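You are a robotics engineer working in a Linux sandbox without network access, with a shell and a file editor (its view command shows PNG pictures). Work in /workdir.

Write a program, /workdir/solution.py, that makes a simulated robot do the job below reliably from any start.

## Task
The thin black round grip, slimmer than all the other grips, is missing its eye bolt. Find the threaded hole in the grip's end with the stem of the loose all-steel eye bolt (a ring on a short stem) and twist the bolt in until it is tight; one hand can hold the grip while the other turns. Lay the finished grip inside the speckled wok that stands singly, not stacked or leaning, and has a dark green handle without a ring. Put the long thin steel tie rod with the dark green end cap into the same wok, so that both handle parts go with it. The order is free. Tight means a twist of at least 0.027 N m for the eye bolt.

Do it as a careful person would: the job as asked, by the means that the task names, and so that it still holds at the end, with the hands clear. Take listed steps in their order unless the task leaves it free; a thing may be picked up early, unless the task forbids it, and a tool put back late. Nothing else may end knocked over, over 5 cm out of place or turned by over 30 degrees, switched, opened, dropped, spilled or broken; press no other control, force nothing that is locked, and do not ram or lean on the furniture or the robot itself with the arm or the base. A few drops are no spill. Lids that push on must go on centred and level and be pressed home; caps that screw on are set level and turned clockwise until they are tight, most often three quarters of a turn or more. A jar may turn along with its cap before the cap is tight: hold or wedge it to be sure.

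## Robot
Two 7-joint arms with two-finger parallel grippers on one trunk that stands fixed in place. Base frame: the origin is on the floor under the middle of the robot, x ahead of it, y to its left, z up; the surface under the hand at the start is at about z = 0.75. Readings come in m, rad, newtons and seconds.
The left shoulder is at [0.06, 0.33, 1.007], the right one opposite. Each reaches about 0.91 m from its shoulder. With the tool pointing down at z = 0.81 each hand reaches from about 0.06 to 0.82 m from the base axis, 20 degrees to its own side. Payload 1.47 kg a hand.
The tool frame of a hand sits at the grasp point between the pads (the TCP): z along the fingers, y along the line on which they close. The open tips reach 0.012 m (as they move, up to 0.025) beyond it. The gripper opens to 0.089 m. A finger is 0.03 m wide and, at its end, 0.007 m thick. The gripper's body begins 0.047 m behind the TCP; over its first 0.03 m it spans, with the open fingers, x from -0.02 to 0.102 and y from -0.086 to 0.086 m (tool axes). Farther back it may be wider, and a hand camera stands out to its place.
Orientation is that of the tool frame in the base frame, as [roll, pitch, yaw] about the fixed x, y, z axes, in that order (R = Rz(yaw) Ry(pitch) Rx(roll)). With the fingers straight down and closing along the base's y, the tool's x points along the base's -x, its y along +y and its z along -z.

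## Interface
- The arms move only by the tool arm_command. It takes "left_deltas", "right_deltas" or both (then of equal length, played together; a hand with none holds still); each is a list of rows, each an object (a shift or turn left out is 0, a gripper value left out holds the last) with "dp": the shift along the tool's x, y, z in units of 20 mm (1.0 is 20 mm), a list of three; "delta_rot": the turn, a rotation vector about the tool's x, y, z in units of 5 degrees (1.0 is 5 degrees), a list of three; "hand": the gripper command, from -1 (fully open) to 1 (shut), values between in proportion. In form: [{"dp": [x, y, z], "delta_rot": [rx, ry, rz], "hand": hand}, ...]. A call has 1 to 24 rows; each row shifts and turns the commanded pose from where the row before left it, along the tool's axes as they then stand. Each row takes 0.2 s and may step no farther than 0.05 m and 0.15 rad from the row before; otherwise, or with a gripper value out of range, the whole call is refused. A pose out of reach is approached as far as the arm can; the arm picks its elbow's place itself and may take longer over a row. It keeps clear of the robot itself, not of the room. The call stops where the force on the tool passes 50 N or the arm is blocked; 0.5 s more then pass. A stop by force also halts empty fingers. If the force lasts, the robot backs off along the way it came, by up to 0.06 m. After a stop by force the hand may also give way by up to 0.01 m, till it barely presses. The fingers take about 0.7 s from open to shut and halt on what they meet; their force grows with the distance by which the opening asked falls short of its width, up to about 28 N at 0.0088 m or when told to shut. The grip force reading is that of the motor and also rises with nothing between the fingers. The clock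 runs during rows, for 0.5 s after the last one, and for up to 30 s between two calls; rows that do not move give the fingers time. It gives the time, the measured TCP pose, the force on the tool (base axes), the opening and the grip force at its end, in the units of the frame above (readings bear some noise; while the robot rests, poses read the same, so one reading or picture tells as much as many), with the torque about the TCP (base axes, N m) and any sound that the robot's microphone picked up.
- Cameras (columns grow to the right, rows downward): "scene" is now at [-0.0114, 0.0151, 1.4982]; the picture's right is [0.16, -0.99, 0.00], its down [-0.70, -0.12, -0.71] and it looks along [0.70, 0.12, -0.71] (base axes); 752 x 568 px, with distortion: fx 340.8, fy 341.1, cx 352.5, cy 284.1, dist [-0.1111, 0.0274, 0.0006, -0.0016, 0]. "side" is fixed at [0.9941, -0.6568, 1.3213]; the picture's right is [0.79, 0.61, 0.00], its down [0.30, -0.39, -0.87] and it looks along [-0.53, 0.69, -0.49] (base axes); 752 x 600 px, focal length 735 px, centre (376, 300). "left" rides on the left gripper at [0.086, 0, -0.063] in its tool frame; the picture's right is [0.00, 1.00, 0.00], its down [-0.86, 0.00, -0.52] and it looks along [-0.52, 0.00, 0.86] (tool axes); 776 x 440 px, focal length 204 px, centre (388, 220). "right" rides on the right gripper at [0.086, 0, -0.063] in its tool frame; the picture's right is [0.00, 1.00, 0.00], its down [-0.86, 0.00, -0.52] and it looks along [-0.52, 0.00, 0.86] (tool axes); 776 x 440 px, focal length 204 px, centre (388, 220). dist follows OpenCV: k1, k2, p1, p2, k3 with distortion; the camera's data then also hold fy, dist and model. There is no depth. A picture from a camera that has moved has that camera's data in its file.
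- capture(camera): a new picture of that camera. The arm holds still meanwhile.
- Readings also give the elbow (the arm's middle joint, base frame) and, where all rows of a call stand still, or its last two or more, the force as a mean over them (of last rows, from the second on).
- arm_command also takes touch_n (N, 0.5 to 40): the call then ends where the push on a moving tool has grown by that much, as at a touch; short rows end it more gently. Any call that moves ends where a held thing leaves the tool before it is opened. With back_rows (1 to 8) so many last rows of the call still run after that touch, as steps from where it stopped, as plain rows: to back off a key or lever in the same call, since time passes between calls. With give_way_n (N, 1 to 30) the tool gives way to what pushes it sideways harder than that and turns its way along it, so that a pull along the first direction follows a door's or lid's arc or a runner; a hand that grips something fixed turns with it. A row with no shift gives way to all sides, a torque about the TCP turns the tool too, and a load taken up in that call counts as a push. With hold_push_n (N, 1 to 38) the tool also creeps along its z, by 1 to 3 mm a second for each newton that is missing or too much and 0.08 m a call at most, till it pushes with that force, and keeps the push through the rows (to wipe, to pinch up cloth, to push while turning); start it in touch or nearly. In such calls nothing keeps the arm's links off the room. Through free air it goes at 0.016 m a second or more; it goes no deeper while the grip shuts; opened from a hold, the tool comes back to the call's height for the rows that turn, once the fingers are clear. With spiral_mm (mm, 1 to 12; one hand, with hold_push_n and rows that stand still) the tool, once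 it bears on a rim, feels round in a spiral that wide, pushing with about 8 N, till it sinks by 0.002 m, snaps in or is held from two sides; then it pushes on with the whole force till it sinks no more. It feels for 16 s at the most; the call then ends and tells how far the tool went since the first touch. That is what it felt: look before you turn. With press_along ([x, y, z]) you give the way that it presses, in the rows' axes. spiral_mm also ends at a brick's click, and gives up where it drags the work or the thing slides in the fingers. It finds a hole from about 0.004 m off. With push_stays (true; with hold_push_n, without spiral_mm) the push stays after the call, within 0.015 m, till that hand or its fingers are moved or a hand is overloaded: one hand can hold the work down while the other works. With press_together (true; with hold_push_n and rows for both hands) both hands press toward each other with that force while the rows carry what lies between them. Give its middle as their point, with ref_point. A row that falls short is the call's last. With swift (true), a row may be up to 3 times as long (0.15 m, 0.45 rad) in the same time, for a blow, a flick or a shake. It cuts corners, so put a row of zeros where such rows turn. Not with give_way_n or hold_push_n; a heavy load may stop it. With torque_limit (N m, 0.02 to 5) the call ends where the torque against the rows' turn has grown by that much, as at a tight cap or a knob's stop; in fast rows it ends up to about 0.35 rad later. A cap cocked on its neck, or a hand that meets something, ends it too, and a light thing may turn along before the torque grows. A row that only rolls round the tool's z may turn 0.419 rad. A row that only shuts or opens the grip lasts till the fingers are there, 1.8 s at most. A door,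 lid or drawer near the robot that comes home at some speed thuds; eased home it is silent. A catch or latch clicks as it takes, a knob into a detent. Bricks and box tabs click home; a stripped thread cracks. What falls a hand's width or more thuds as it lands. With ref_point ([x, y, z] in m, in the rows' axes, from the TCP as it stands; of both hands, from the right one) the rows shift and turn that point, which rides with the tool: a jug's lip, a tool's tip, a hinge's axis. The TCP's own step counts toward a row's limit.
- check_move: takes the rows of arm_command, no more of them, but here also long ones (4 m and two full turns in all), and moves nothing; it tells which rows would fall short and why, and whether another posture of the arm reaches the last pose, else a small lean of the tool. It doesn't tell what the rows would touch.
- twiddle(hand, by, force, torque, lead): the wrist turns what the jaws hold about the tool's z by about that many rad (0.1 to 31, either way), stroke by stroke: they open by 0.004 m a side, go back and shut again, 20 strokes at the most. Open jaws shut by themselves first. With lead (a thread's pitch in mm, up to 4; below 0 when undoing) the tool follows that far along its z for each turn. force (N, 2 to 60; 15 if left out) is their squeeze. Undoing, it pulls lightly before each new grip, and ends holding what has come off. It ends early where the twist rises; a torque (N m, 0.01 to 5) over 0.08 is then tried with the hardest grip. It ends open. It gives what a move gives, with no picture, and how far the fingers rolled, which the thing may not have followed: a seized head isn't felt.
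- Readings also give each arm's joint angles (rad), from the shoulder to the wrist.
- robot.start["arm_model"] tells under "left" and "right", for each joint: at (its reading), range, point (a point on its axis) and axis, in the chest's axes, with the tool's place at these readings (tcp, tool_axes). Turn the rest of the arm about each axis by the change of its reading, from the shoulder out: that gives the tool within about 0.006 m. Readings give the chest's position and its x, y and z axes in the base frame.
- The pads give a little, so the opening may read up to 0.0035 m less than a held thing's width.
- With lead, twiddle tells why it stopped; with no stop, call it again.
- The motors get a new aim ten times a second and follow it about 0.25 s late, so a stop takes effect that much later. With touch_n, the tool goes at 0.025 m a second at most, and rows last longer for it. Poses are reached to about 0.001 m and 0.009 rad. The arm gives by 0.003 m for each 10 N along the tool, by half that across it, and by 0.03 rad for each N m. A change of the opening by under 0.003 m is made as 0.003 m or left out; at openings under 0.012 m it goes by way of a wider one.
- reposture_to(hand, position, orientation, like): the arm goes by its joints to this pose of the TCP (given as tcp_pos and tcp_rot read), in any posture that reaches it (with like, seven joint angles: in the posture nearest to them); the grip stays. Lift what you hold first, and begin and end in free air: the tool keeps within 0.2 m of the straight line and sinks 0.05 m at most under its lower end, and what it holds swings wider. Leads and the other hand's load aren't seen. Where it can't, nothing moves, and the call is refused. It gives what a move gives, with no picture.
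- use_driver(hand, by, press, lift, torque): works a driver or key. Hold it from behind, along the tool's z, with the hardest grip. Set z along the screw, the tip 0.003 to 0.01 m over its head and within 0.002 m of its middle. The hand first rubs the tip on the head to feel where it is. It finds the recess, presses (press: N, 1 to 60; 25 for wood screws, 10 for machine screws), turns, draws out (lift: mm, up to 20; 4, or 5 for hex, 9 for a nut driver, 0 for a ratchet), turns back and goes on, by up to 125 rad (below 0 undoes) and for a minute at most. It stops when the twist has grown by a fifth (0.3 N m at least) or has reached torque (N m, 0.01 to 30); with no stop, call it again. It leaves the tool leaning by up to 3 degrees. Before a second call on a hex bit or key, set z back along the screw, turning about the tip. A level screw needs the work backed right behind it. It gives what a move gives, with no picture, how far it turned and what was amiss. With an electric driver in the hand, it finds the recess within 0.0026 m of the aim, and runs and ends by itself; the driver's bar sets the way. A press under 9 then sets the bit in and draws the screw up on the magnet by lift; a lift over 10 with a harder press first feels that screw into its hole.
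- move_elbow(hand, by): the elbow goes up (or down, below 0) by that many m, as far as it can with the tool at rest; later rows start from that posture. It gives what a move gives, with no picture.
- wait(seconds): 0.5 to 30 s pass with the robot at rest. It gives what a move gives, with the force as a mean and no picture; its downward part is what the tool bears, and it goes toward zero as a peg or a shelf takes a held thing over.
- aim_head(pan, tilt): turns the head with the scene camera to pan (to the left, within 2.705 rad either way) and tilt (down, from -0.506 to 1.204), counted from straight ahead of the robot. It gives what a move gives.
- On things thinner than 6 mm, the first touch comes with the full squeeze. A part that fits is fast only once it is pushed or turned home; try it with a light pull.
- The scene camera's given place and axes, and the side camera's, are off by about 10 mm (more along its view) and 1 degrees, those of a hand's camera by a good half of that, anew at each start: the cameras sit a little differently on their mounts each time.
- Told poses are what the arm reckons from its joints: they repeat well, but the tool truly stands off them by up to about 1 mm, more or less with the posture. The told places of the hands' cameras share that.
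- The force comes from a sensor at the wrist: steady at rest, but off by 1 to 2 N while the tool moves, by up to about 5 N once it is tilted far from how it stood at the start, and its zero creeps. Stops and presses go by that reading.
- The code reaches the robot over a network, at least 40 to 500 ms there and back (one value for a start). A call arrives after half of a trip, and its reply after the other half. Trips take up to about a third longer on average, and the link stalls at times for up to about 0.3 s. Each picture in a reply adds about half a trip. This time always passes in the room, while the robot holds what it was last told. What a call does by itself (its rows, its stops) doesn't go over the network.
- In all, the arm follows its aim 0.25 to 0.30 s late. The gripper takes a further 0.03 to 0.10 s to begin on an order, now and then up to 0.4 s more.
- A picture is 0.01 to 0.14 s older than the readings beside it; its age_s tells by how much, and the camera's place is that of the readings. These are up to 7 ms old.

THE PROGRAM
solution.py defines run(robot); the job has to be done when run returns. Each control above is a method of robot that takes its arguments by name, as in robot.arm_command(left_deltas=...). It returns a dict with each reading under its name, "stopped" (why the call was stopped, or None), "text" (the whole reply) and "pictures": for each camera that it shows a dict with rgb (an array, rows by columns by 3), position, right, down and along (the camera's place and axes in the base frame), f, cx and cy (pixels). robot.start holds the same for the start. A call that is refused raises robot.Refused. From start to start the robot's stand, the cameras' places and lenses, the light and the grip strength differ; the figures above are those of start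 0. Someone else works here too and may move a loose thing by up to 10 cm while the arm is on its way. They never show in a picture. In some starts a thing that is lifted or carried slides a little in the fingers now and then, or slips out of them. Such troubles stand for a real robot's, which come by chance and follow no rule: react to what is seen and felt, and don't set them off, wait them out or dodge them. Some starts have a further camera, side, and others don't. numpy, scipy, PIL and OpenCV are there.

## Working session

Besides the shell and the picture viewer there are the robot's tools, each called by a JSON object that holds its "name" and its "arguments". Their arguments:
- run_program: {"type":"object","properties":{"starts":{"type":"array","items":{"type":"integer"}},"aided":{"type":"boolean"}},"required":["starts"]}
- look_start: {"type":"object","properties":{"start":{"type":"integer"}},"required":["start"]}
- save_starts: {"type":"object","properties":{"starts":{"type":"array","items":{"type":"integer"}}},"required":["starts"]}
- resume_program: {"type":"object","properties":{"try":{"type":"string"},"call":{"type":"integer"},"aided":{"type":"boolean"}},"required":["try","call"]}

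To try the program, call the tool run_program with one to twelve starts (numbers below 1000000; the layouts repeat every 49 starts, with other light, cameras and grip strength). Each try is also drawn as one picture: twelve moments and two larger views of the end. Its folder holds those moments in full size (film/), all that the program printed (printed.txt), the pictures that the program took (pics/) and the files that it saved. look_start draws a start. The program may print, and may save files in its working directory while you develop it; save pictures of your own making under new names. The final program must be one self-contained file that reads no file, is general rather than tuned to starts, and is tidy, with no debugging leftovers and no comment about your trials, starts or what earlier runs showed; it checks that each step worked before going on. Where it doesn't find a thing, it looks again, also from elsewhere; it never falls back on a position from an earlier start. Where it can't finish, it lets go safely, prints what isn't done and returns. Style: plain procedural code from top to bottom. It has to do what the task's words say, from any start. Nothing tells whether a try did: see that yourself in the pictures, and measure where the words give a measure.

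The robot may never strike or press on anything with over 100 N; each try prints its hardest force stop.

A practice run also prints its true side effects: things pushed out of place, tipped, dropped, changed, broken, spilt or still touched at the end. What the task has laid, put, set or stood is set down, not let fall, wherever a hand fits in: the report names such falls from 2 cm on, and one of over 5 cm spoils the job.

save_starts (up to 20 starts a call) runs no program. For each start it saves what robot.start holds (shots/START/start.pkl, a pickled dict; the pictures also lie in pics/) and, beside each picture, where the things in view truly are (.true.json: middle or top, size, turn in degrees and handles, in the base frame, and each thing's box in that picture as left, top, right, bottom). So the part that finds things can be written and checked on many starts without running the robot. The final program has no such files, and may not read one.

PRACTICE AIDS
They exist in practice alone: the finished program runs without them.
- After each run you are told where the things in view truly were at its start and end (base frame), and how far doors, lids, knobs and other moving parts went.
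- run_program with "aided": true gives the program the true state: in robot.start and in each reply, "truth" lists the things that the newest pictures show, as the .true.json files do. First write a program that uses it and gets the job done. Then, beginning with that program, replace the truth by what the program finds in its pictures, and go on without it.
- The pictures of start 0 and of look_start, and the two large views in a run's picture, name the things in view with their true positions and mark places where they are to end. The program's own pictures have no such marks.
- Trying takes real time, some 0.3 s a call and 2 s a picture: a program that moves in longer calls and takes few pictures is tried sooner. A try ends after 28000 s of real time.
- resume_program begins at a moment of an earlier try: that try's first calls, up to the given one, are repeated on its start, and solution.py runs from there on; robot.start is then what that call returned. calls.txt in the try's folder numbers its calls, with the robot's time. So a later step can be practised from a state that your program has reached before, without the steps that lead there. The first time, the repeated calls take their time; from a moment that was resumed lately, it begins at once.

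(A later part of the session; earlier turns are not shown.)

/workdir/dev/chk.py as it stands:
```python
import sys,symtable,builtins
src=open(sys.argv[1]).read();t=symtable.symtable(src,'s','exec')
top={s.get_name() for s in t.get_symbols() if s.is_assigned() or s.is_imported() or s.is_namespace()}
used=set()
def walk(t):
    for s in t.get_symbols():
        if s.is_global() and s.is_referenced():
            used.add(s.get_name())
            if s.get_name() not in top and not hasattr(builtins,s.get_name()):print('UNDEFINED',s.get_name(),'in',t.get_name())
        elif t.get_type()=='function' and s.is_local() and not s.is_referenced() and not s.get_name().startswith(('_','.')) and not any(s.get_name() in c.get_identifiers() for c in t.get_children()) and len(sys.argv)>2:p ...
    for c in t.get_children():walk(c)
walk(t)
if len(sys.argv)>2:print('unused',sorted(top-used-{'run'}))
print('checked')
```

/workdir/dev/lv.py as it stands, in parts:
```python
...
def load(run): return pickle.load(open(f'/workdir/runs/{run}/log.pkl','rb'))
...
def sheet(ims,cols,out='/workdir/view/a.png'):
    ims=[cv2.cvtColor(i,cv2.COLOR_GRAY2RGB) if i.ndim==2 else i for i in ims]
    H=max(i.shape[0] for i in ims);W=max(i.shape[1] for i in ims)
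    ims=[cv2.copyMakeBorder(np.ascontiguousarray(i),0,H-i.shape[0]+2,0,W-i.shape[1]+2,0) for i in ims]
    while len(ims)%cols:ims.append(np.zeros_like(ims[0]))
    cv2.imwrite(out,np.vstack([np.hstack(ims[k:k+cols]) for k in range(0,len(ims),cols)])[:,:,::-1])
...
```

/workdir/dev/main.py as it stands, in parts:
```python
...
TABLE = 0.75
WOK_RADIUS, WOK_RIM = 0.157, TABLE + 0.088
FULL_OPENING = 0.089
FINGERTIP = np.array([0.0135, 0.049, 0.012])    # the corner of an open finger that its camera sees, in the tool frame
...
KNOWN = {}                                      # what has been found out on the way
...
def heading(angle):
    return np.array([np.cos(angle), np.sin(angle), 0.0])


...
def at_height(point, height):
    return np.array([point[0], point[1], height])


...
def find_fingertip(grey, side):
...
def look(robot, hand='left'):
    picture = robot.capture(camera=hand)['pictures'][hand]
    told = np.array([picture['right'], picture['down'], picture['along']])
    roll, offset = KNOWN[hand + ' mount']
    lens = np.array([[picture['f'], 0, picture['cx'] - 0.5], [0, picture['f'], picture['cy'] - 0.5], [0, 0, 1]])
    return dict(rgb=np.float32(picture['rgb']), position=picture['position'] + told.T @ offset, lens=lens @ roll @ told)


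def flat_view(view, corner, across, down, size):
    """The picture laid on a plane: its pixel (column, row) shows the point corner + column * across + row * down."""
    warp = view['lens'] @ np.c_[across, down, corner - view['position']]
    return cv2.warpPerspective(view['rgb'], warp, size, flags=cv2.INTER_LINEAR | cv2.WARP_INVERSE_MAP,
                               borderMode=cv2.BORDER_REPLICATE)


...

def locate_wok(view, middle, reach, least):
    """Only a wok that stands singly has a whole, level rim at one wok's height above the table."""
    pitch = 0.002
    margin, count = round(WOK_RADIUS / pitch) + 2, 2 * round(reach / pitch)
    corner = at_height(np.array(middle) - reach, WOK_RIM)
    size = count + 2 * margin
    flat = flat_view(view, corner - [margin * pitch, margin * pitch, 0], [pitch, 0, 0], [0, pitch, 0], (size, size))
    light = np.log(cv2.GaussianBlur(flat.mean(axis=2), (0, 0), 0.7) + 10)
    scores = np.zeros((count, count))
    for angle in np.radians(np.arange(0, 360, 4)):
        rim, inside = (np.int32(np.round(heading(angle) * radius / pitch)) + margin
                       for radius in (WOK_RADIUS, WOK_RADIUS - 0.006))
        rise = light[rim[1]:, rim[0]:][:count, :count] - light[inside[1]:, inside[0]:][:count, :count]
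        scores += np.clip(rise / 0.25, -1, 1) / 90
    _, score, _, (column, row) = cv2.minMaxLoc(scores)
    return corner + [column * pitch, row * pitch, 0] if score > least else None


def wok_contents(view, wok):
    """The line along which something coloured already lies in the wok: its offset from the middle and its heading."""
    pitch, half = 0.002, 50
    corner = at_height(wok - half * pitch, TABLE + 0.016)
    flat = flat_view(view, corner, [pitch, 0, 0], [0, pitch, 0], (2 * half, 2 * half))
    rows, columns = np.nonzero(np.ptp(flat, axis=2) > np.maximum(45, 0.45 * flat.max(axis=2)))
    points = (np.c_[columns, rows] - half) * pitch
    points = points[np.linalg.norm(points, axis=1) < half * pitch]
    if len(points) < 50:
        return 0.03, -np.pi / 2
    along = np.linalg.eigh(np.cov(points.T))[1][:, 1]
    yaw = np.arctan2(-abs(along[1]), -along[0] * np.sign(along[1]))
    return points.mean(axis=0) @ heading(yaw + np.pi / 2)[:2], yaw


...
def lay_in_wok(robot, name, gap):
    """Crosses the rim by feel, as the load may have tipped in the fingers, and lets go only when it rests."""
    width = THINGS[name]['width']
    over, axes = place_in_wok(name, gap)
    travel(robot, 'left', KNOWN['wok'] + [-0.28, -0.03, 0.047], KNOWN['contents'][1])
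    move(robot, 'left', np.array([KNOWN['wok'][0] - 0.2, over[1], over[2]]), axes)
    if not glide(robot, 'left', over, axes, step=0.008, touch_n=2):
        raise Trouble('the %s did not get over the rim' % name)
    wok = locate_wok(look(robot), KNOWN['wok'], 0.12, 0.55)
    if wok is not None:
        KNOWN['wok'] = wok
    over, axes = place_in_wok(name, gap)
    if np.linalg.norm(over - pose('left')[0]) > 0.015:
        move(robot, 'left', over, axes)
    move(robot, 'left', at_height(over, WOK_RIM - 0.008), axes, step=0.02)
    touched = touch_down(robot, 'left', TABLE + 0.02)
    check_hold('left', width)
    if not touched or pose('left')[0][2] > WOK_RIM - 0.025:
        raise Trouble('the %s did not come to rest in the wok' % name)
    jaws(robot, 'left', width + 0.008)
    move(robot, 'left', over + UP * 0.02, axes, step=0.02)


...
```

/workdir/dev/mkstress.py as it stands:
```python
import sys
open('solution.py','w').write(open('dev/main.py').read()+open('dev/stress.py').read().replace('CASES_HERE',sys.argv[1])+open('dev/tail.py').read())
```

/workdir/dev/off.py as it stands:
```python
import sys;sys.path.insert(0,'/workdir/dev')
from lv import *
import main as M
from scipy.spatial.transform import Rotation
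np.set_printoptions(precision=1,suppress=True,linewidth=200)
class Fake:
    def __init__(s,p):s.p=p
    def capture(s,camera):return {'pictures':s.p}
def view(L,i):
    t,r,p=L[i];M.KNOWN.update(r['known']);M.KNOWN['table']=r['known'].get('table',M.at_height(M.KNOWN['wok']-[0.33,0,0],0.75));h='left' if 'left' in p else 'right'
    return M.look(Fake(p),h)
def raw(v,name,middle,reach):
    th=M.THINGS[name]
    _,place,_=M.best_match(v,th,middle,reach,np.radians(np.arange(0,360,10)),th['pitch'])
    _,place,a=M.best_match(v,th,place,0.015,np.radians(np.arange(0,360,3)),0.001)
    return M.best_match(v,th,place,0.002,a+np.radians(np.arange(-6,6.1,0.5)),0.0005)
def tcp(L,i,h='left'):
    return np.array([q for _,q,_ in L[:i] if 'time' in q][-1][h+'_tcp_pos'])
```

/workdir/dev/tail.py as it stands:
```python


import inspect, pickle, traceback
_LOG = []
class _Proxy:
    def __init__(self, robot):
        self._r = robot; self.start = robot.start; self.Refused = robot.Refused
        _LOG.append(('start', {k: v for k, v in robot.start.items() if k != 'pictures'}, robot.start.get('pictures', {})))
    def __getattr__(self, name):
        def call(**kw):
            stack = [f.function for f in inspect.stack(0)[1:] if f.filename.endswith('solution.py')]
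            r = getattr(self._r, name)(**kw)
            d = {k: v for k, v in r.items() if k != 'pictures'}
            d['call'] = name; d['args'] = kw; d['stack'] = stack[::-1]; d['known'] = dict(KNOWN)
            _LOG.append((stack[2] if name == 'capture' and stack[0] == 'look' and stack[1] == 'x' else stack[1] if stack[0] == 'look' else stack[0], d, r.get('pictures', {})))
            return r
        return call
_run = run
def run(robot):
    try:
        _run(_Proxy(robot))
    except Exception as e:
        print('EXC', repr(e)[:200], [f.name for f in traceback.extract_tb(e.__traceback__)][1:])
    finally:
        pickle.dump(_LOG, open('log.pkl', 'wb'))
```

View /workdir/view/a.png

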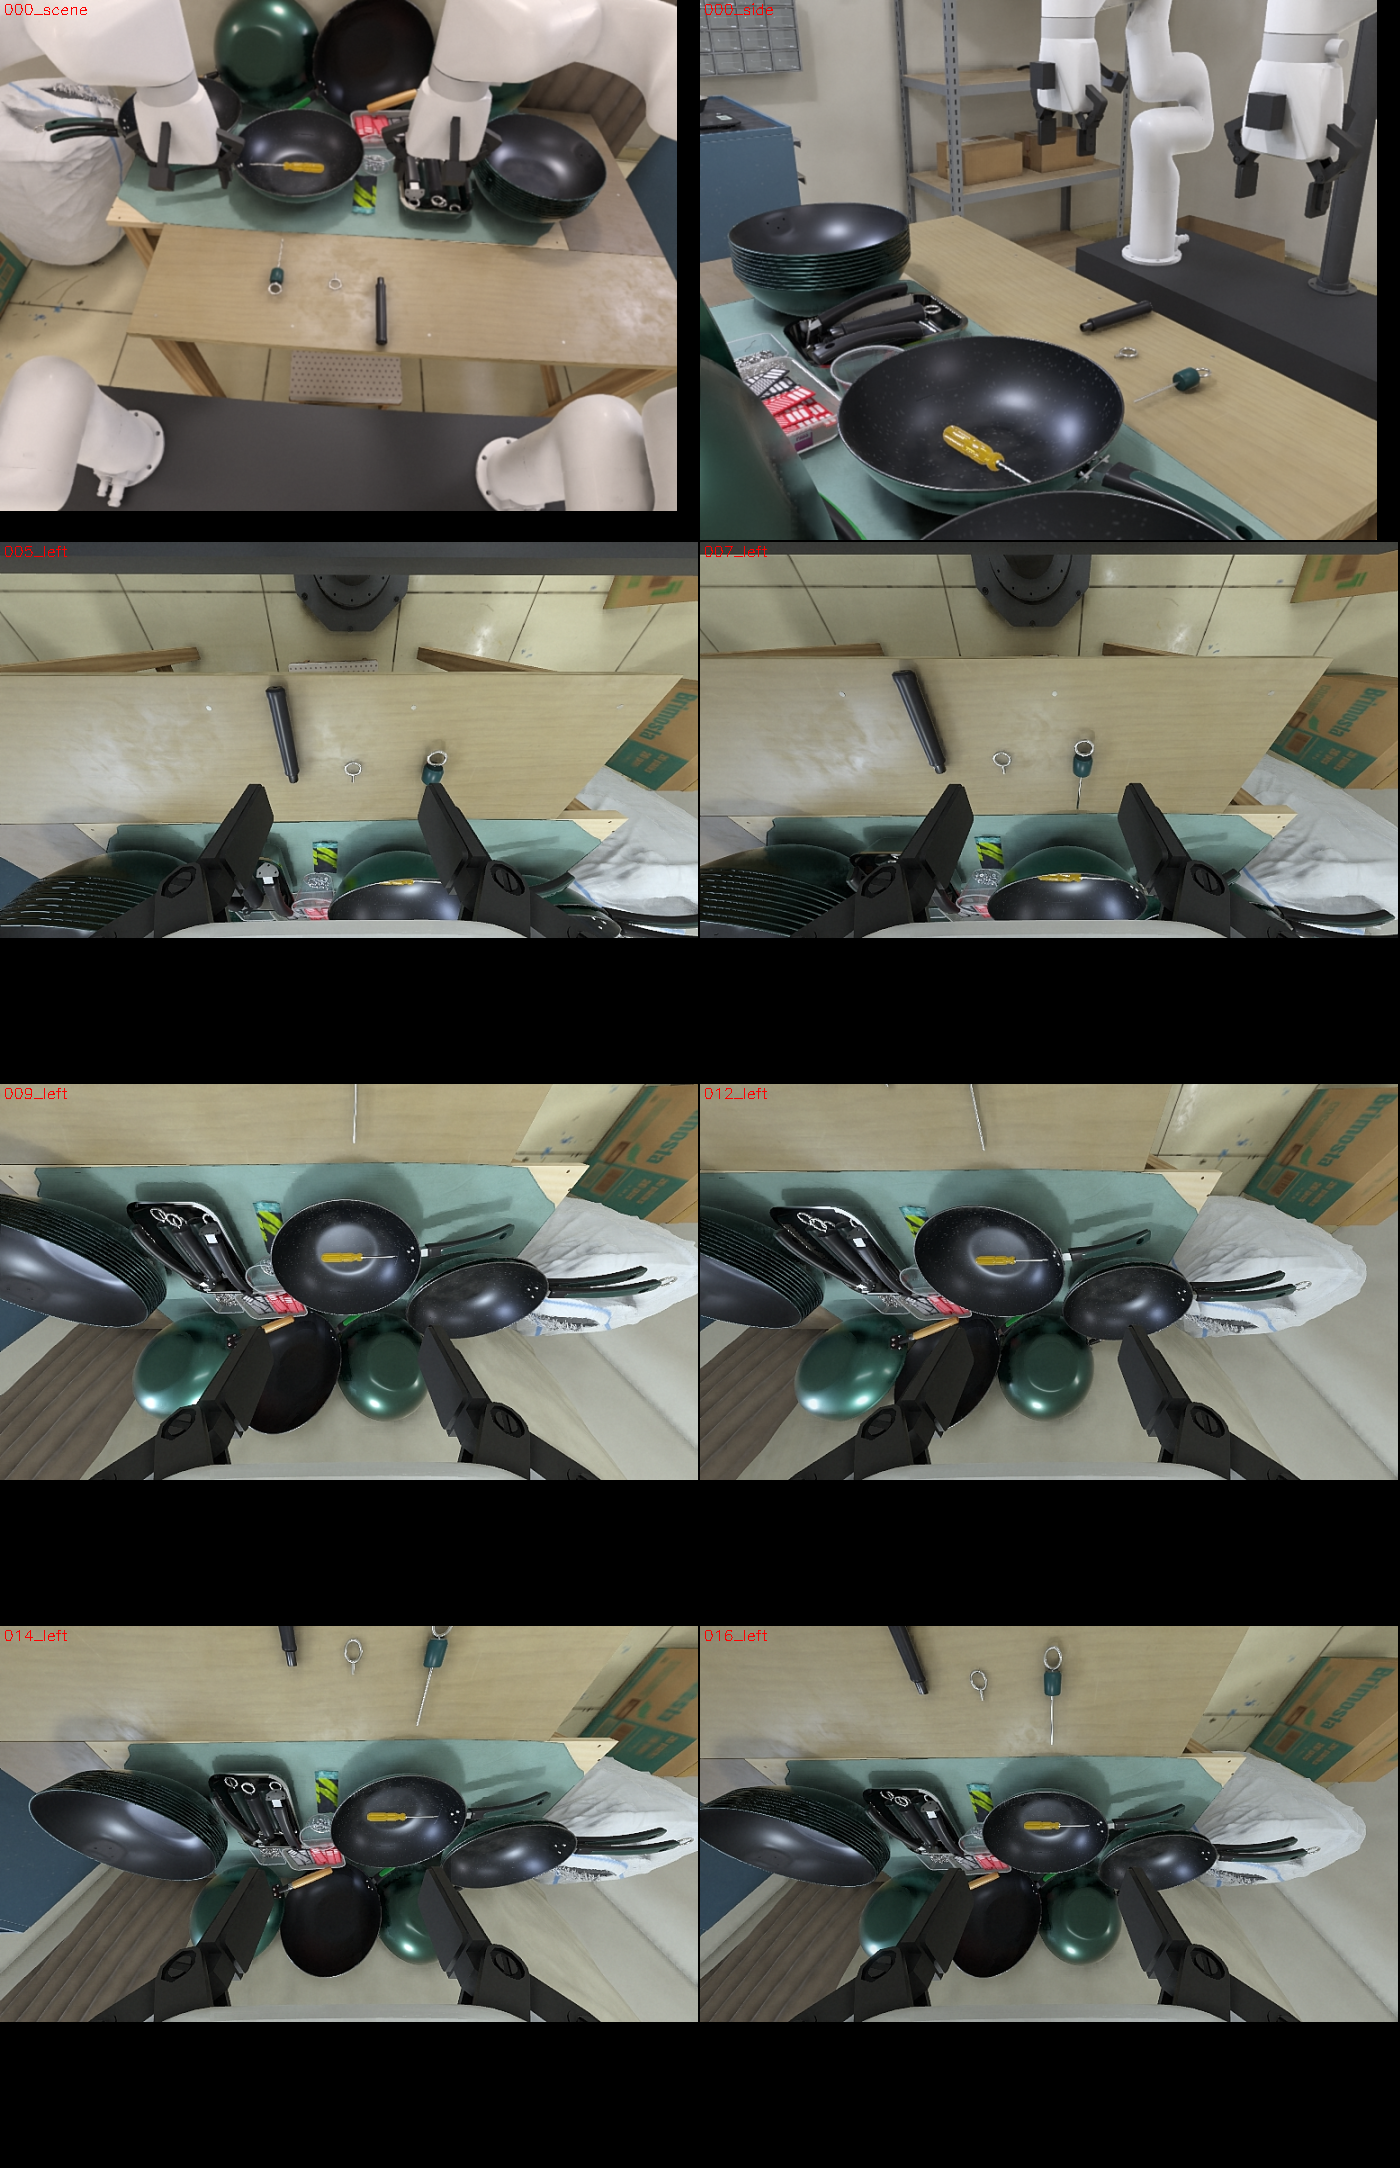

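```bash
cd /workdir && cat > dev/wk.py <<'E'
import sys,json,os;sys.path.insert(0,'/workdir/dev')
from off import *
np.set_printoptions(precision=3,suppress=True,linewidth=200)
def pic(path):
    d=json.load(open(path+'.json'));d={k:(np.array(v) if isinstance(v,list) else v) for k,v in d.items()}
    d['rgb']=cv2.imread(path+'.png')[:,:,::-1].copy();return d
def toolpose(p):
    told=np.array([p['right'],p['down'],p['along']])
    c=np.array([[0,1,0],[-0.857,0,-0.515],[-0.515,0,0.857]])
    axes=Rotation.from_matrix(told.T@c).as_matrix()
    return p['position']-axes@[0.086,0,-0.063],axes
def run_views(run):
    """calibration from the plain pictures; gives the views of find_wok and of the looks over the wok"""
    fs=sorted(f[:-4] for f in glob.glob(f'/workdir/runs/{run}/pics/*_left.png'))[1:]
    b=0;k=0
    for k,f in enumerate(fs):
        p=pic(f);b=np.maximum(b,np.float32(p['rgb']).mean(axis=2))
        (s1,first),(s2,second)=M.find_fingertip(b,-1),M.find_fingertip(b,1)
        if k and min(s1,s2)>0.85:break
    depth=p['f']*2*M.FINGERTIP[1]/np.linalg.norm(second-first)
    seen=np.append(((first+second)/2-[p['cx'],p['cy']])/p['f'],1)*depth
    position,axes=toolpose(p);told=np.array([p['right'],p['down'],p['along']])
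    roll=Rotation.from_rotvec(M.UP*np.arctan2(*(second-first)[::-1])).as_matrix()
    M.KNOWN['left mount']=roll,told@(position+axes@(M.FINGERTIP*[1,0,1])-p['position'])-roll.T@seen
    far=[];near=[]
    for f in fs[k+1:]:
        d=json.load(open(f+'.json'));d={k:np.array(v) for k,v in d.items()};t,_=toolpose(d)
        if abs(t[2]-1.10)<0.006: far.append(M.look(Fake({'left':pic(f)})))
        elif t[0]>0.6 and abs(t[2]-0.885)<0.01: near.append(M.look(Fake({'left':pic(f)})))
    return far,near,M.KNOWN['left mount']
def smap(view,middle,reach,R=M.WOK_RADIUS,Z=M.WOK_RIM):
    pitch=0.002
    margin,count=round(R/pitch)+2,2*round(reach/pitch)
    corner=M.at_height(np.array(middle)-reach,Z);size=count+2*margin
    flat=M.flat_view(view,corner-[margin*pitch,margin*pitch,0],[pitch,0,0],[0,pitch,0],(size,size))
    light=np.log(cv2.GaussianBlur(flat.mean(axis=2),(0,0),0.7)+10)
    scores=np.zeros((count,count))
    for angle in np.radians(np.arange(0,360,4)):
        rim,inside=(np.int32(np.round(M.heading(angle)*r/pitch))+margin for r in (R,R-0.006))
        rise=light[rim[1]:,rim[0]:][:count,:count]-light[inside[1]:,inside[0]:][:count,:count]
        scores+=np.clip(rise/0.25,-1,1)/90
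    _,s,_,(c,r)=cv2.minMaxLoc(scores)
    cv2.circle(scores,(c,r),15,-1,-1)
    return s,corner+[c*pitch,r*pitch,0],scores.max(),flat
if __name__=='__main__':
    for run in sorted(os.path.basename(r) for r in glob.glob('/workdir/runs/'+sys.argv[1])):
        far,near,mount=run_views(run)
        print(run,'offset',mount[1]*1000,'roll',round(np.degrees(np.arctan2(mount[0][1,0],mount[0][0,0])),2))
        for v in far[:4]:
            s,w,s2,_=smap(v,(0.7,0.05),0.4)
            print('   far %.2f second %.2f'%(s,s2),w,'by radius',np.array([smap(v,w[:2],0.03,R)[0] for R in np.arange(0.151,0.1635,0.002)]).round(2))
E
python3 dev/wk.py '025_*'
```

```text
025_start54 offset [2.299 0.06  1.568] roll -0.21
   far 0.59 second 0.40 [0.748 0.094 0.838] by radius [0.35 0.4  0.43 0.59 0.96 1.   0.95]
   far 0.53 second 0.39 [0.748 0.09  0.838] by radius [0.37 0.41 0.41 0.53 0.86 1.   1.  ]
   far 0.50 second 0.45 [0.748 0.096 0.838] by radius [0.29 0.33 0.41 0.5  0.93 0.99 0.94]
   far 0.42 second 0.41 [0.748 0.092 0.838] by radius [0.33 0.35 0.39 0.42 0.82 1.   0.99]
025_start55 offset [ 0.063 -0.14   2.565] roll 0.14
   far 1.00 second 0.49 [0.734 0.052 0.838] by radius [0.57 0.69 0.97 1.   0.98 0.66 0.64]
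025_start56 offset [ 1.723 -1.374 12.289] roll 0.06
   far 1.00 second 0.49 [0.69  0.05  0.838] by radius [0.45 0.52 0.68 1.   1.   1.   0.77]
025_start57 offset [ 2.973  5.16  -2.047] roll 0.22
   far 1.00 second 0.38 [0.732 0.15  0.838] by radius [0.6  0.82 1.   1.   0.84 0.68 0.63]
025_start58 offset [-2.321  4.055  6.226] roll -0.2
   far 0.99 second 0.47 [0.788 0.096 0.838] by radius [0.47 0.57 0.76 0.99 1.   0.96 0.67]
025_start59 offset [ 8.711 -4.103 -4.676] roll 0.15
   far 1.00 second 0.47 [0.69  0.098 0.838] by radius [0.45 0.52 0.72 1.   1.   1.   0.66]
025_start60 offset [ 0.228 -2.697 -5.672] roll 0.08
   far 0.93 second 0.43 [0.742 0.1   0.838] by radius [0.4  0.46 0.54 0.93 1.   1.   0.92]
025_start61 offset [2.045 2.597 1.194] roll 0.29
   far 0.99 second 0.47 [0.74  0.05  0.838] by radius [0.42 0.51 0.73 0.99 1.   1.   0.73]
025_start62 offset [7.404 4.523 0.443] roll 0.29
   far 0.99 second 0.50 [0.678 0.044 0.838] by radius [0.68 0.86 0.99 0.99 0.7  0.64 0.62]
025_start63 offset [ 2.476  0.04  -4.815] roll 0.3
   far 1.00 second 0.38 [0.736 0.148 0.838] by radius [0.52 0.65 0.92 1.   1.   0.94 0.69]
025_start64 offset [ 0.642 -8.34  -3.698] roll 0.0
   far 0.73 second 0.41 [0.792 0.102 0.838] by radius [0.36 0.42 0.5  0.73 1.   1.   0.91]
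025_start65 offset [1.677 4.994 2.08 ] roll -0.29
   far 0.99 second 0.47 [0.686 0.098 0.838] by radius [0.5  0.54 0.78 0.99 1.   0.81 0.64]
```

```bash
cd /workdir && cat > dev/wk2.py <<'E'
from wk import *
Rs=np.arange(0.151,0.172,0.002)
print('R',Rs)
for run in sorted(os.path.basename(r) for g in sys.argv[1:] for r in glob.glob('/workdir/runs/'+g)):
    if not os.path.isdir(f'/workdir/runs/{run}/pics'): continue
    try: far,near,mount=run_views(run)
    except Exception as e: print(run,'err',e);continue
    for v in far[:1 if run!='025_start54' else 4]:
        res=[smap(v,(0.7,0.05),0.4,R) for R in Rs]
        k=int(np.argmax([r[0] for r in res]));w=res[k][1]
        other=[r[2] if np.linalg.norm(r[1]-w)<0.02 else r[0] for r in res]
        print(run,'best %.2f R %.3f'%(res[k][0],Rs[k]),w[:2],'true',np.array([r[0] for r in res]).round(2),'other max %.2f at %.3f'%(max(other),Rs[int(np.argmax(other))]))
        for n in near:
            r=[smap(n,w[:2],0.12,R) for R in Rs];k=int(np.argmax([q[0] for q in r]))
            print('       near best %.2f R %.3f'%(r[k][0],Rs[k]),(r[k][1]-w)[:2]*1000,'at 157: %.2f'%r[3][0],(r[3][1]-w)[:2]*1000,'second %.2f'%max(q[2] for q in r))
E
cd dev && python3 wk2.py '025_*' '024_*' 2>&1 | cut -c1-170
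```

```text
R [0.151 0.153 0.155 0.157 0.159 0.161 0.163 0.165 0.167 0.169 0.171]
024_start42 best 1.00 R 0.157 [0.688 0.1  ] true [0.47 0.53 0.78 1.   1.   0.99 0.65 0.58 0.53 0.58 0.53] other max 0.58 at 0.169
       near best 0.71 R 0.159 [-4. -2.] at 157: 0.68 [0. 0.] second 0.28
       near best 0.53 R 0.159 [-4. -2.] at 157: 0.53 [-2. -4.] second 0.23
024_start43 best 1.00 R 0.159 [0.74  0.098] true [0.42 0.46 0.54 0.96 1.   1.   0.79 0.58 0.56 0.52 0.49] other max 0.50 at 0.169
       near best 0.68 R 0.161 [-6.  2.] at 157: 0.59 [-2.  4.] second 0.27
       near best 0.49 R 0.161 [-6.  2.] at 157: 0.48 [-4.  6.] second 0.19
024_start44 best 1.00 R 0.159 [0.692 0.098] true [0.4  0.47 0.51 0.92 1.   1.   0.87 0.57 0.49 0.44 0.49] other max 0.52 at 0.161
       near best 0.68 R 0.161 [-8.  2.] at 157: 0.58 [-4.  4.] second 0.22
       near best 0.52 R 0.159 [-8.  2.] at 157: 0.50 [-6.  2.] second 0.23
024_start45 best 1.00 R 0.157 [0.732 0.096] true [0.57 0.67 0.95 1.   0.85 0.68 0.59 0.57 0.49 0.5  0.57] other max 0.57 at 0.171
       near best 0.72 R 0.157 [ 6. -4.] at 157: 0.72 [ 6. -4.] second 0.30
       near best 0.68 R 0.159 [ 2. -4.] at 157: 0.67 [ 6. -2.] second 0.25
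024_start46 best 1.00 R 0.157 [0.734 0.096] true [0.54 0.62 0.89 1.   1.   0.69 0.66 0.59 0.57 0.5  0.56] other max 0.56 at 0.171
       near best 0.74 R 0.159 [4. 0.] at 157: 0.70 [4. 2.] second 0.30
       near best 0.66 R 0.161 [2. 0.] at 157: 0.58 [4. 2.] second 0.25
024_start47 best 1.00 R 0.159 [0.736 0.096] true [0.47 0.52 0.71 1.   1.   0.89 0.65 0.61 0.54 0.47 0.5 ] other max 0.53 at 0.167
       near best 0.69 R 0.161 [0. 0.] at 157: 0.60 [2. 4.] second 0.27
       near best 0.72 R 0.159 [2. 2.] at 157: 0.63 [2. 4.] second 0.26
024_start48 best 1.00 R 0.159 [0.736 0.1  ] true [0.49 0.56 0.79 1.   1.   0.93 0.64 0.58 0.57 0.51 0.52] other max 0.57 at 0.167
       near best 0.74 R 0.161 [-2. -4.] at 157: 0.69 [ 0. -2.] second 0.24
       near best 0.71 R 0.161 [-2. -4.] at 157: 0.68 [0. 0.] second 0.31
024_start49 best 1.00 R 0.157 [0.738 0.05 ] true [0.49 0.6  0.85 1.   1.   0.97 0.65 0.57 0.53 0.49 0.55] other max 0.55 at 0.171
       near best 0.73 R 0.159 [ 0. -2.] at 157: 0.72 [0. 0.] second 0.24
       near best 0.70 R 0.159 [ 0. -2.] at 157: 0.67 [ 0. -2.] second 0.32
024_start50 best 1.00 R 0.159 [0.688 0.046] true [0.48 0.52 0.66 0.97 1.   0.98 0.64 0.55 0.66 0.59 0.61] other max 0.66 at 0.167
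       near best 0.73 R 0.161 [-2.  4.] at 157: 0.65 [0. 4.] second 0.25
       near best 0.57 R 0.159 [2. 4.] at 157: 0.46 [0. 4.] second 0.27
024_start51 best 1.00 R 0.157 [0.734 0.15 ] true [0.52 0.6  0.85 1.   1.   0.76 0.66 0.59 0.45 0.46 0.4 ] other max 0.43 at 0.153
       near best 0.74 R 0.159 [ 0. -6.] at 157: 0.71 [ 0. -4.] second 0.30
       near best 0.71 R 0.159 [ 0. -4.] at 157: 0.71 [ 0. -4.] second 0.34
024_start52 best 1.00 R 0.159 [0.788 0.094] true [0.41 0.46 0.56 0.87 1.   0.98 0.61 0.59 0.52 0.45 0.48] other max 0.45 at 0.157
       near best 0.71 R 0.161 [-4.  4.] at 157: 0.64 [0. 6.] second 0.24
       near best 0.56 R 0.159 [0. 6.] at 157: 0.42 [0. 8.] second 0.31
024_start53 best 1.00 R 0.157 [0.686 0.096] true [0.47 0.5  0.69 1.   1.   0.91 0.63 0.55 0.56 0.51 0.54] other max 0.56 at 0.167
       near best 0.76 R 0.157 [2. 4.] at 157: 0.76 [2. 4.] second 0.23
       near best 0.69 R 0.159 [0. 2.] at 157: 0.69 [2. 2.] second 0.33
025_start54 best 1.00 R 0.161 [0.744 0.094] true [0.43 0.4  0.43 0.59 0.96 1.   0.95 0.63 0.59 0.53 0.47] other max 0.50 at 0.167
025_start54 best 1.00 R 0.161 [0.744 0.096] true [0.4  0.41 0.41 0.53 0.86 1.   1.   0.67 0.58 0.49 0.46] other max 0.48 at 0.165
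025_start54 best 0.99 R 0.161 [0.744 0.096] true [0.4  0.41 0.42 0.5  0.93 0.99 0.94 0.52 0.44 0.46 0.41] other max 0.45 at 0.157
025_start54 best 1.00 R 0.161 [0.744 0.096] true [0.41 0.45 0.42 0.42 0.82 1.   0.99 0.71 0.41 0.43 0.51] other max 0.45 at 0.153
025_start55 best 1.00 R 0.157 [0.734 0.052] true [0.57 0.69 0.97 1.   0.98 0.66 0.64 0.57 0.52 0.47 0.51] other max 0.51 at 0.171
       near best 0.70 R 0.159 [ 0. -6.] at 157: 0.67 [ 2. -4.] second 0.29
       near best 0.59 R 0.157 [ 2. -2.] at 157: 0.59 [ 2. -2.] second 0.21
025_start56 best 1.00 R 0.159 [0.688 0.048] true [0.45 0.52 0.68 1.   1.   1.   0.77 0.57 0.53 0.61 0.53] other max 0.61 at 0.169
       near best 0.72 R 0.161 [-6.  4.] at 157: 0.61 [-2.  4.] second 0.23
       near best 0.55 R 0.159 [-4.  6.] at 157: 0.50 [-4.  6.] second 0.21
025_start57 best 1.00 R 0.155 [0.732 0.15 ] true [0.6  0.82 1.   1.   0.84 0.68 0.63 0.51 0.47 0.46 0.41] other max 0.42 at 0.153
       near best 0.73 R 0.155 [ 4. -8.] at 157: 0.72 [ 4. -6.] second 0.34
       near best 0.70 R 0.155 [ 2. -6.] at 157: 0.68 [ 2. -6.] second 0.33
025_start58 best 1.00 R 0.159 [0.788 0.096] true [0.47 0.57 0.76 0.99 1.   0.96 0.67 0.62 0.59 0.49 0.46] other max 0.49 at 0.167
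       near best 0.69 R 0.159 [-4.  0.] at 157: 0.68 [-2.  4.] second 0.28
       near best 0.67 R 0.159 [-4.  0.] at 157: 0.64 [-2.  4.] second 0.29
025_start59 best 1.00 R 0.159 [0.688 0.098] true [0.45 0.52 0.72 1.   1.   1.   0.66 0.58 0.54 0.6  0.59] other max 0.60 at 0.169
       near best 0.78 R 0.161 [-4.  0.] at 157: 0.77 [-2.  2.] second 0.31
       near best 0.73 R 0.159 [-4.  0.] at 157: 0.71 [-2.  0.] second 0.34
025_start60 best 1.00 R 0.159 [0.742 0.1  ] true [0.4  0.46 0.54 0.93 1.   1.   0.92 0.59 0.55 0.52 0.47] other max 0.48 at 0.159
       near best 0.75 R 0.159 [-6.  2.] at 157: 0.73 [-6.  2.] second 0.25
       near best 0.71 R 0.159 [-8.  0.] at 157: 0.64 [-6.  2.] second 0.35
025_start61 best 1.00 R 0.159 [0.738 0.048] true [0.42 0.51 0.73 0.99 1.   1.   0.73 0.6  0.55 0.49 0.47] other max 0.51 at 0.159
       near best 0.73 R 0.159 [-2.  0.] at 157: 0.70 [-2.  2.] second 0.28
       near best 0.61 R 0.159 [-6.  2.] at 157: 0.60 [-2.  2.] second 0.21
025_start62 best 0.99 R 0.155 [0.676 0.046] true [0.68 0.86 0.99 0.99 0.7  0.64 0.63 0.66 0.6  0.58 0.56] other max 0.66 at 0.165
       near best 0.67 R 0.157 [12. -4.] at 157: 0.67 [12. -4.] second 0.30
       near best 0.63 R 0.159 [10. -6.] at 157: 0.60 [12. -4.] second 0.24
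025_start63 best 1.00 R 0.157 [0.736 0.148] true [0.52 0.65 0.92 1.   1.   0.94 0.69 0.63 0.55 0.51 0.47] other max 0.42 at 0.155
       near best 0.74 R 0.159 [-2.  0.] at 157: 0.71 [0. 2.] second 0.29
       near best 0.71 R 0.159 [-2.  0.] at 157: 0.65 [0. 0.] second 0.27
025_start64 best 1.00 R 0.161 [0.792 0.1  ] true [0.4  0.42 0.5  0.73 1.   1.   0.91 0.53 0.55 0.52 0.44] other max 0.50 at 0.159
       near best 0.76 R 0.159 [-8. -4.] at 157: 0.73 [-6. -2.] second 0.25
       near best 0.74 R 0.159 [-10.   0.] at 157: 0.72 [-6.  2.] second 0.24
       near best 0.70 R 0.161 [-10.   0.] at 157: 0.69 [-6.  0.] second 0.29
025_start65 best 1.00 R 0.159 [0.686 0.096] true [0.5  0.54 0.78 0.99 1.   0.81 0.64 0.56 0.53 0.57 0.59] other max 0.59 at 0.171
       near best 0.69 R 0.159 [ 0. -2.] at 157: 0.66 [2. 0.] second 0.24
       near best 0.61 R 0.159 [ 0. -2.] at 157: 0.58 [0. 2.] second 0.26
```

```bash
cd /workdir && python3 - <<'E'
s=open('dev/main.py').read()
old=s[s.index('def locate_wok('):s.index('def wok_contents(')]
new='''def locate_wok(view, middle, reach, least):
    """Only a wok that stands singly has a whole, level rim at one wok's height above the table.

    The camera's errors make the rim look a little smaller or larger than it is, so several sizes are tried.
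    """
    pitch, radii = 0.002, WOK_RADIUS * np.linspace(0.96, 1.04, 7)
    margin, count = round(radii[-1] / pitch) + 2, 2 * round(reach / pitch)
    corner = at_height(np.array(middle) - reach, WOK_RIM)
    size = count + 2 * margin
    flat = flat_view(view, corner - [margin * pitch, margin * pitch, 0], [pitch, 0, 0], [0, pitch, 0], (size, size))
    light = np.log(cv2.GaussianBlur(flat.mean(axis=2), (0, 0), 0.7) + 10)
    scores = np.zeros((len(radii), count, count), np.float32)
    for sums, radius in zip(scores, radii):
        for angle in np.radians(np.arange(0, 360, 4)):
            rim, inside = (np.int32(np.round(heading(angle) * (radius - inset) / pitch)) + margin for inset in (0, 0.006))
            rise = light[rim[1]:, rim[0]:][:count, :count] - light[inside[1]:, inside[0]:][:count, :count]
            sums += np.clip(rise / 0.25, -1, 1) / 90
    _, score, _, (column, row) = cv2.minMaxLoc(scores.max(axis=0))
    return corner + [column * pitch, row * pitch, 0] if score > least else None


'''
s=s.replace(old,new).replace('WOK_RADIUS, WOK_RIM = 0.157,','WOK_RADIUS, WOK_RIM = 0.1585,').replace("KNOWN['wok'], 0.12, 0.55)","KNOWN['wok'], 0.12, 0.45)")
open('dev/main.py','w').write(s)
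E
grep -n WOK_RADIUS dev/main.py; python3 dev/chk.py dev/main.py u
cd dev && python3 - <<'E'
from wk import *
import time
for run in sorted(os.path.basename(r) for g in ['022_*','024_*','025_*'] for r in glob.glob('/workdir/runs/'+g)):
    far,near,mount=run_views(run)
    t=time.time();w=M.locate_wok(far[0],(0.7,0.05),0.4,0.9);t=time.time()-t
    ns=[M.locate_wok(n,w,0.12,0.45) for n in near]
    print(run,w,'%.2fs'%t,np.array(M.wok_contents(far[0],w)),[None if n is None else ((n-w)[:2]*1000).round().tolist() for n in ns])
E
cat ../runs/025_start64/printed.txt ../runs/025_start63/printed.txt
```

```text
13:WOK_RADIUS, WOK_RIM = 0.1585, TABLE + 0.088
296:    pitch, radii = 0.002, WOK_RADIUS * np.linspace(0.96, 1.04, 7)
unused local sums in locate_wok
unused []
checked
022_start19 [0.684 0.048 0.838] 0.29s [ 0.012 -1.53 ] [[2.0, -4.0], [0.0, -2.0]]
022_start25 [0.684 0.052 0.838] 0.29s [ 0.011 -1.526] [[-2.0, -8.0], [-2.0, -8.0]]
022_start32 [0.736 0.146 0.838] 0.17s [ 0.013 -1.539] [[-2.0, -2.0], [-2.0, 0.0]]
022_start33 [0.782 0.1   0.838] 0.16s [ 0.013 -1.549] [[4.0, -4.0], [4.0, -2.0]]
022_start34 [0.684 0.1   0.838] 0.17s [ 0.013 -1.533] [[2.0, -4.0]]
022_start35 [0.738 0.096 0.838] 0.18s [ 0.013 -1.549] [[-4.0, 0.0], [-4.0, 0.0]]
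022_start36 [0.74  0.158 0.838] 0.29s [ 0.011 -1.538] [[-6.0, -6.0], [-10.0, -8.0]]
022_start37 [0.788 0.1   0.838] 0.30s [ 0.013 -1.546] [[-4.0, -4.0], [-6.0, -2.0]]
022_start38 [0.69  0.096 0.838] 0.29s [ 0.012 -1.533] [[-2.0, 4.0], [-6.0, 4.0]]
022_start39 [0.74  0.094 0.838] 0.30s [ 0.012 -1.566] [[-2.0, 8.0], [-4.0, 6.0]]
022_start40 [0.684 0.096 0.838] 0.21s [ 0.013 -1.546] [[2.0, -2.0], [0.0, -2.0]]
022_start41 [0.736 0.096 0.838] 0.20s [ 0.014 -1.539] [[-2.0, 0.0], [2.0, 2.0]]
024_start42 [0.686 0.098 0.838] 0.17s [ 0.013 -1.528] [[-2.0, 0.0], [-2.0, 0.0]]
024_start43 [0.742 0.098 0.838] 0.17s [ 0.011 -1.543] [[-8.0, 2.0], [-8.0, 2.0]]
024_start44 [0.692 0.098 0.838] 0.17s [ 0.012 -1.532] [[-8.0, 2.0], [-8.0, 2.0]]
024_start45 [0.732 0.098 0.838] 0.17s [ 0.013 -1.556] [[6.0, -6.0], [6.0, -4.0]]
024_start46 [0.736 0.094 0.838] 0.17s [ 0.012 -1.56 ] [[2.0, 2.0], [0.0, 2.0]]
024_start47 [0.736 0.096 0.838] 0.17s [ 0.013 -1.546] [[0.0, 0.0], [2.0, 4.0]]
024_start48 [0.734 0.098 0.838] 0.17s [ 0.014 -1.552] [[0.0, -2.0], [2.0, 0.0]]
024_start49 [0.736 0.048 0.838] 0.17s [ 0.014 -1.553] [[0.0, -2.0], [2.0, 0.0]]
024_start50 [0.688 0.048 0.838] 0.17s [ 0.012 -1.53 ] [[-2.0, 2.0], [2.0, 2.0]]
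024_start51 [0.734 0.15  0.838] 0.18s [ 0.014 -1.544] [[0.0, -6.0], [0.0, -2.0]]
024_start52 [0.79  0.096 0.838] 0.17s [ 0.01  -1.565] [[-6.0, 2.0], [-2.0, 4.0]]
024_start53 [0.686 0.096 0.838] 0.17s [ 0.011 -1.534] [[0.0, 2.0], [2.0, 2.0]]
025_start54 [0.742 0.096 0.838] 0.18s [ 0.012 -1.547] []
025_start55 [0.734 0.052 0.838] 0.17s [ 0.012 -1.533] [[-2.0, -6.0], [2.0, -2.0]]
025_start56 [0.69  0.048 0.838] 0.17s [ 0.012 -1.527] [[-8.0, 4.0], [-6.0, 6.0]]
025_start57 [0.732 0.15  0.838] 0.17s [ 0.013 -1.539] [[4.0, -8.0], [2.0, -8.0]]
025_start58 [0.786 0.096 0.838] 0.17s [ 0.014 -1.557] [[-2.0, 0.0], [-2.0, 0.0]]
025_start59 [0.688 0.098 0.838] 0.17s [ 0.013 -1.527] [[-4.0, 0.0], [-4.0, 0.0]]
025_start60 [0.742 0.098 0.838] 0.17s [ 0.012 -1.541] [[-6.0, 4.0], [-10.0, 2.0]]
025_start61 [0.738 0.048 0.838] 0.17s [ 0.013 -1.534] [[-2.0, 2.0], [-6.0, 0.0]]
025_start62 [0.678 0.046 0.838] 0.17s [ 0.012 -1.531] [[8.0, -6.0], [8.0, -6.0]]
025_start63 [0.736 0.148 0.838] 0.17s [ 0.014 -1.554] [[-2.0, 0.0], [-2.0, 0.0]]
025_start64 [0.792 0.1   0.838] 0.17s [ 0.012 -1.571] [[-8.0, -2.0], [-8.0, 0.0], [-10.0, 0.0]]
025_start65 [0.686 0.096 0.838] 0.17s [ 0.011 -1.528] [[0.0, -2.0], [0.0, -2.0]]
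Setback: the right hand was stopped on its way
Setback: the right hand was stopped on its way
Setback: the left hand was stopped on its way
Setback: the left hand was stopped on its way
Setback: the grip did not come to rest in the wok
All done.
Setback: the right hand was stopped on its way
Setback: the left hand has no good hold
Setback: the left hand was stopped on its way
Setback: the right hand has no good hold
Setback: the right hand was stopped on its way
Setback: the left hand was stopped on its way
Setback: the left hand was stopped on its way
All done.
```

View /workdir/runs/025_start64/film.png

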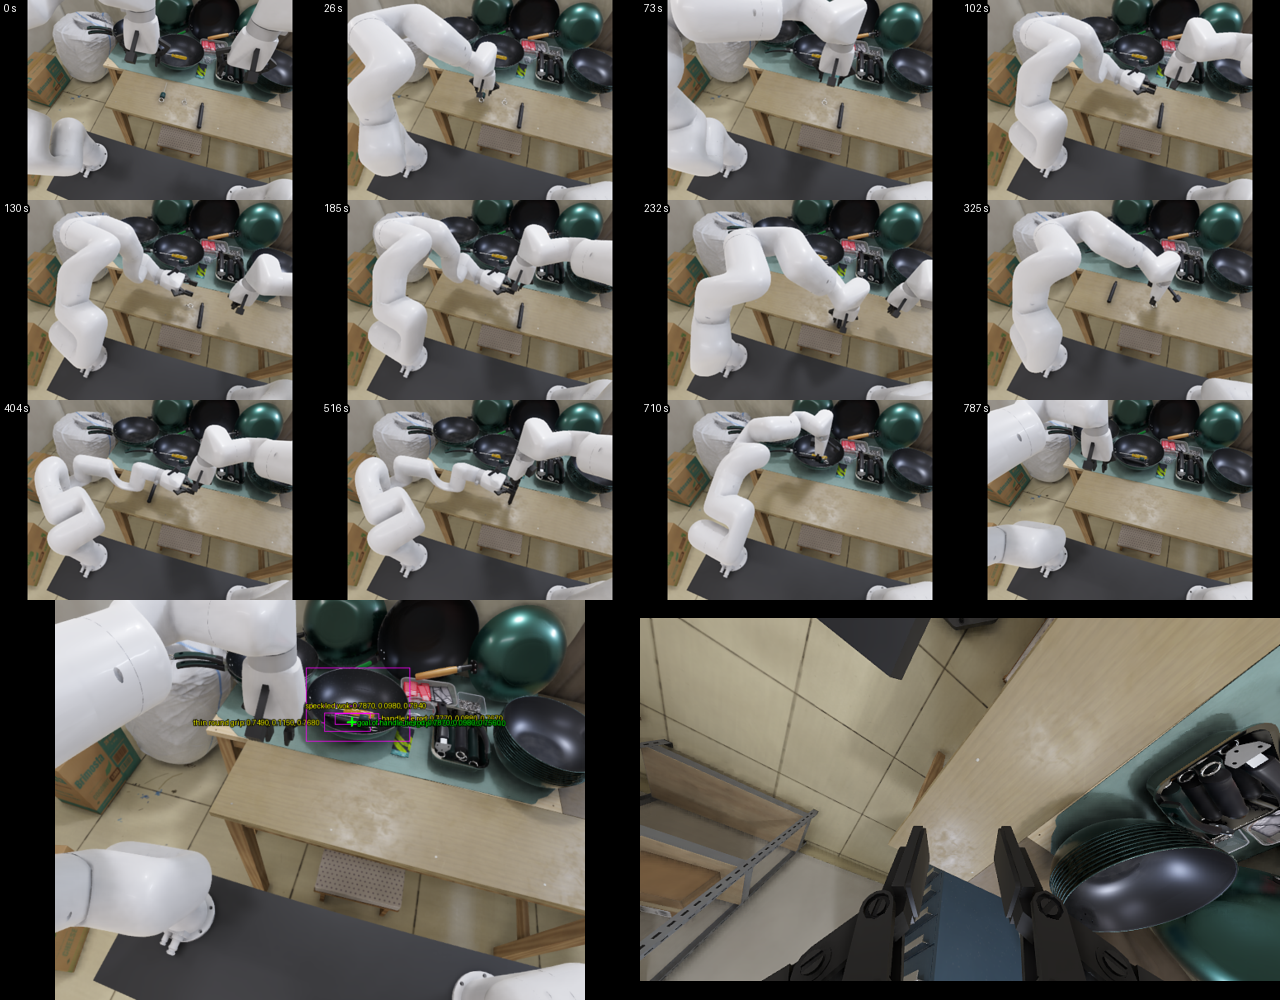

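```bash
cd /workdir/dev && python3 - <<'E'
from wk import *
far,near,mount=run_views('025_start64')
sheet([cut(np.uint8(n['rgb']),(130,0,650,440),1.2,str(i)) for i,n in enumerate(near)],3)
for f in sorted(glob.glob('/workdir/runs/025_start64/pics/*_left.json'))[-9:]:
    d={k:np.array(v) for k,v in json.load(open(f)).items()};print(f[-14:],toolpose(d)[0])
E
tail -62 ../runs/025_start64/calls.txt | tr '\n' ';'
```

```text
/201_left.json [0.537 0.001 0.811]
/237_left.json [0.39  0.    1.031]
/240_left.json [0.51  0.178 0.881]
/242_left.json [0.449 0.175 0.811]
/356_left.json [0.724 0.084 0.885]
/370_left.json [ 0.391 -0.     1.031]
/373_left.json [0.529 0.178 0.88 ]
/375_left.json [0.468 0.175 0.811]
/386_left.json [0.722 0.086 0.886]
282 638.7 s arm_command;283 640.3 s arm_command;284 641.5 s arm_command;285 644.3 s arm_command;286 645.9 s arm_command;287 647.3 s arm_command;288 653.4 s arm_command;289 654.9 s arm_command;290 656.1 s arm_command;291 659.0 s arm_command;292 660.7 s arm_command;293 662.0 s arm_command;294 668.4 s arm_command;295 670.2 s arm_command;296 671.4 s arm_command;297 674.2 s arm_command;298 675.8 s arm_command;299 677.2 s arm_command;300 683.0 s arm_command;301 684.6 s arm_command;302 686.2 s arm_command;303 688.9 s arm_command;304 693.8 s arm_command;305 697.3 s arm_command;306 698.9 s arm_command;307 700.6 s arm_command;308 707.4 s arm_command;309 707.8 s capture;310 710.1 s arm_command;311 712.2 s arm_command;312 714.1 s arm_command;313 716.3 s arm_command;314 718.5 s arm_command;315 721.9 s arm_command;316 727.7 s arm_command;317 729.9 s arm_command;318 731.3 s arm_command;319 733.5 s arm_command;320 734.6 s arm_command;321 736.9 s arm_command;322 737.4 s capture;323 740.3 s arm_command;324 742.7 s arm_command;325 743.3 s capture;326 746.7 s arm_command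;327 747.3 s capture;328 750.2 s arm_command;329 751.4 s arm_command;330 756.1 s arm_command;331 757.3 s arm_command;332 758.7 s arm_command;333 760.7 s arm_command;334 764.1 s arm_command;335 765.6 s arm_command;336 772.2 s arm_command;337 772.6 s capture;338 774.6 s arm_command;339 777.9 s arm_command;340 779.4 s arm_command;341 781.7 s arm_command;342 782.9 s arm_command;343 786.5 s arm_command;
```

View /workdir/view/a.png

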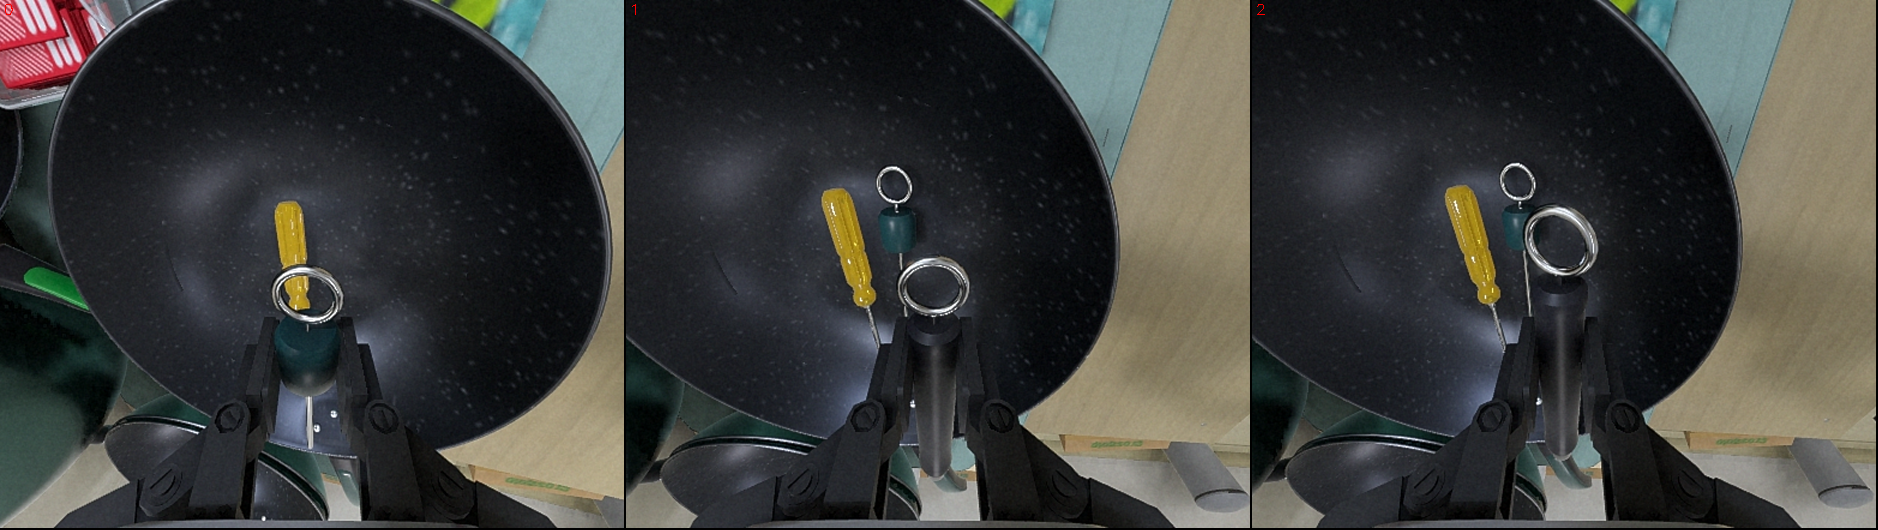

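```bash
cd /workdir && cp dev/main.py dev/main_v26.py && cat dev/main.py dev/tail.py > solution.py
```

```text
(no output)
```

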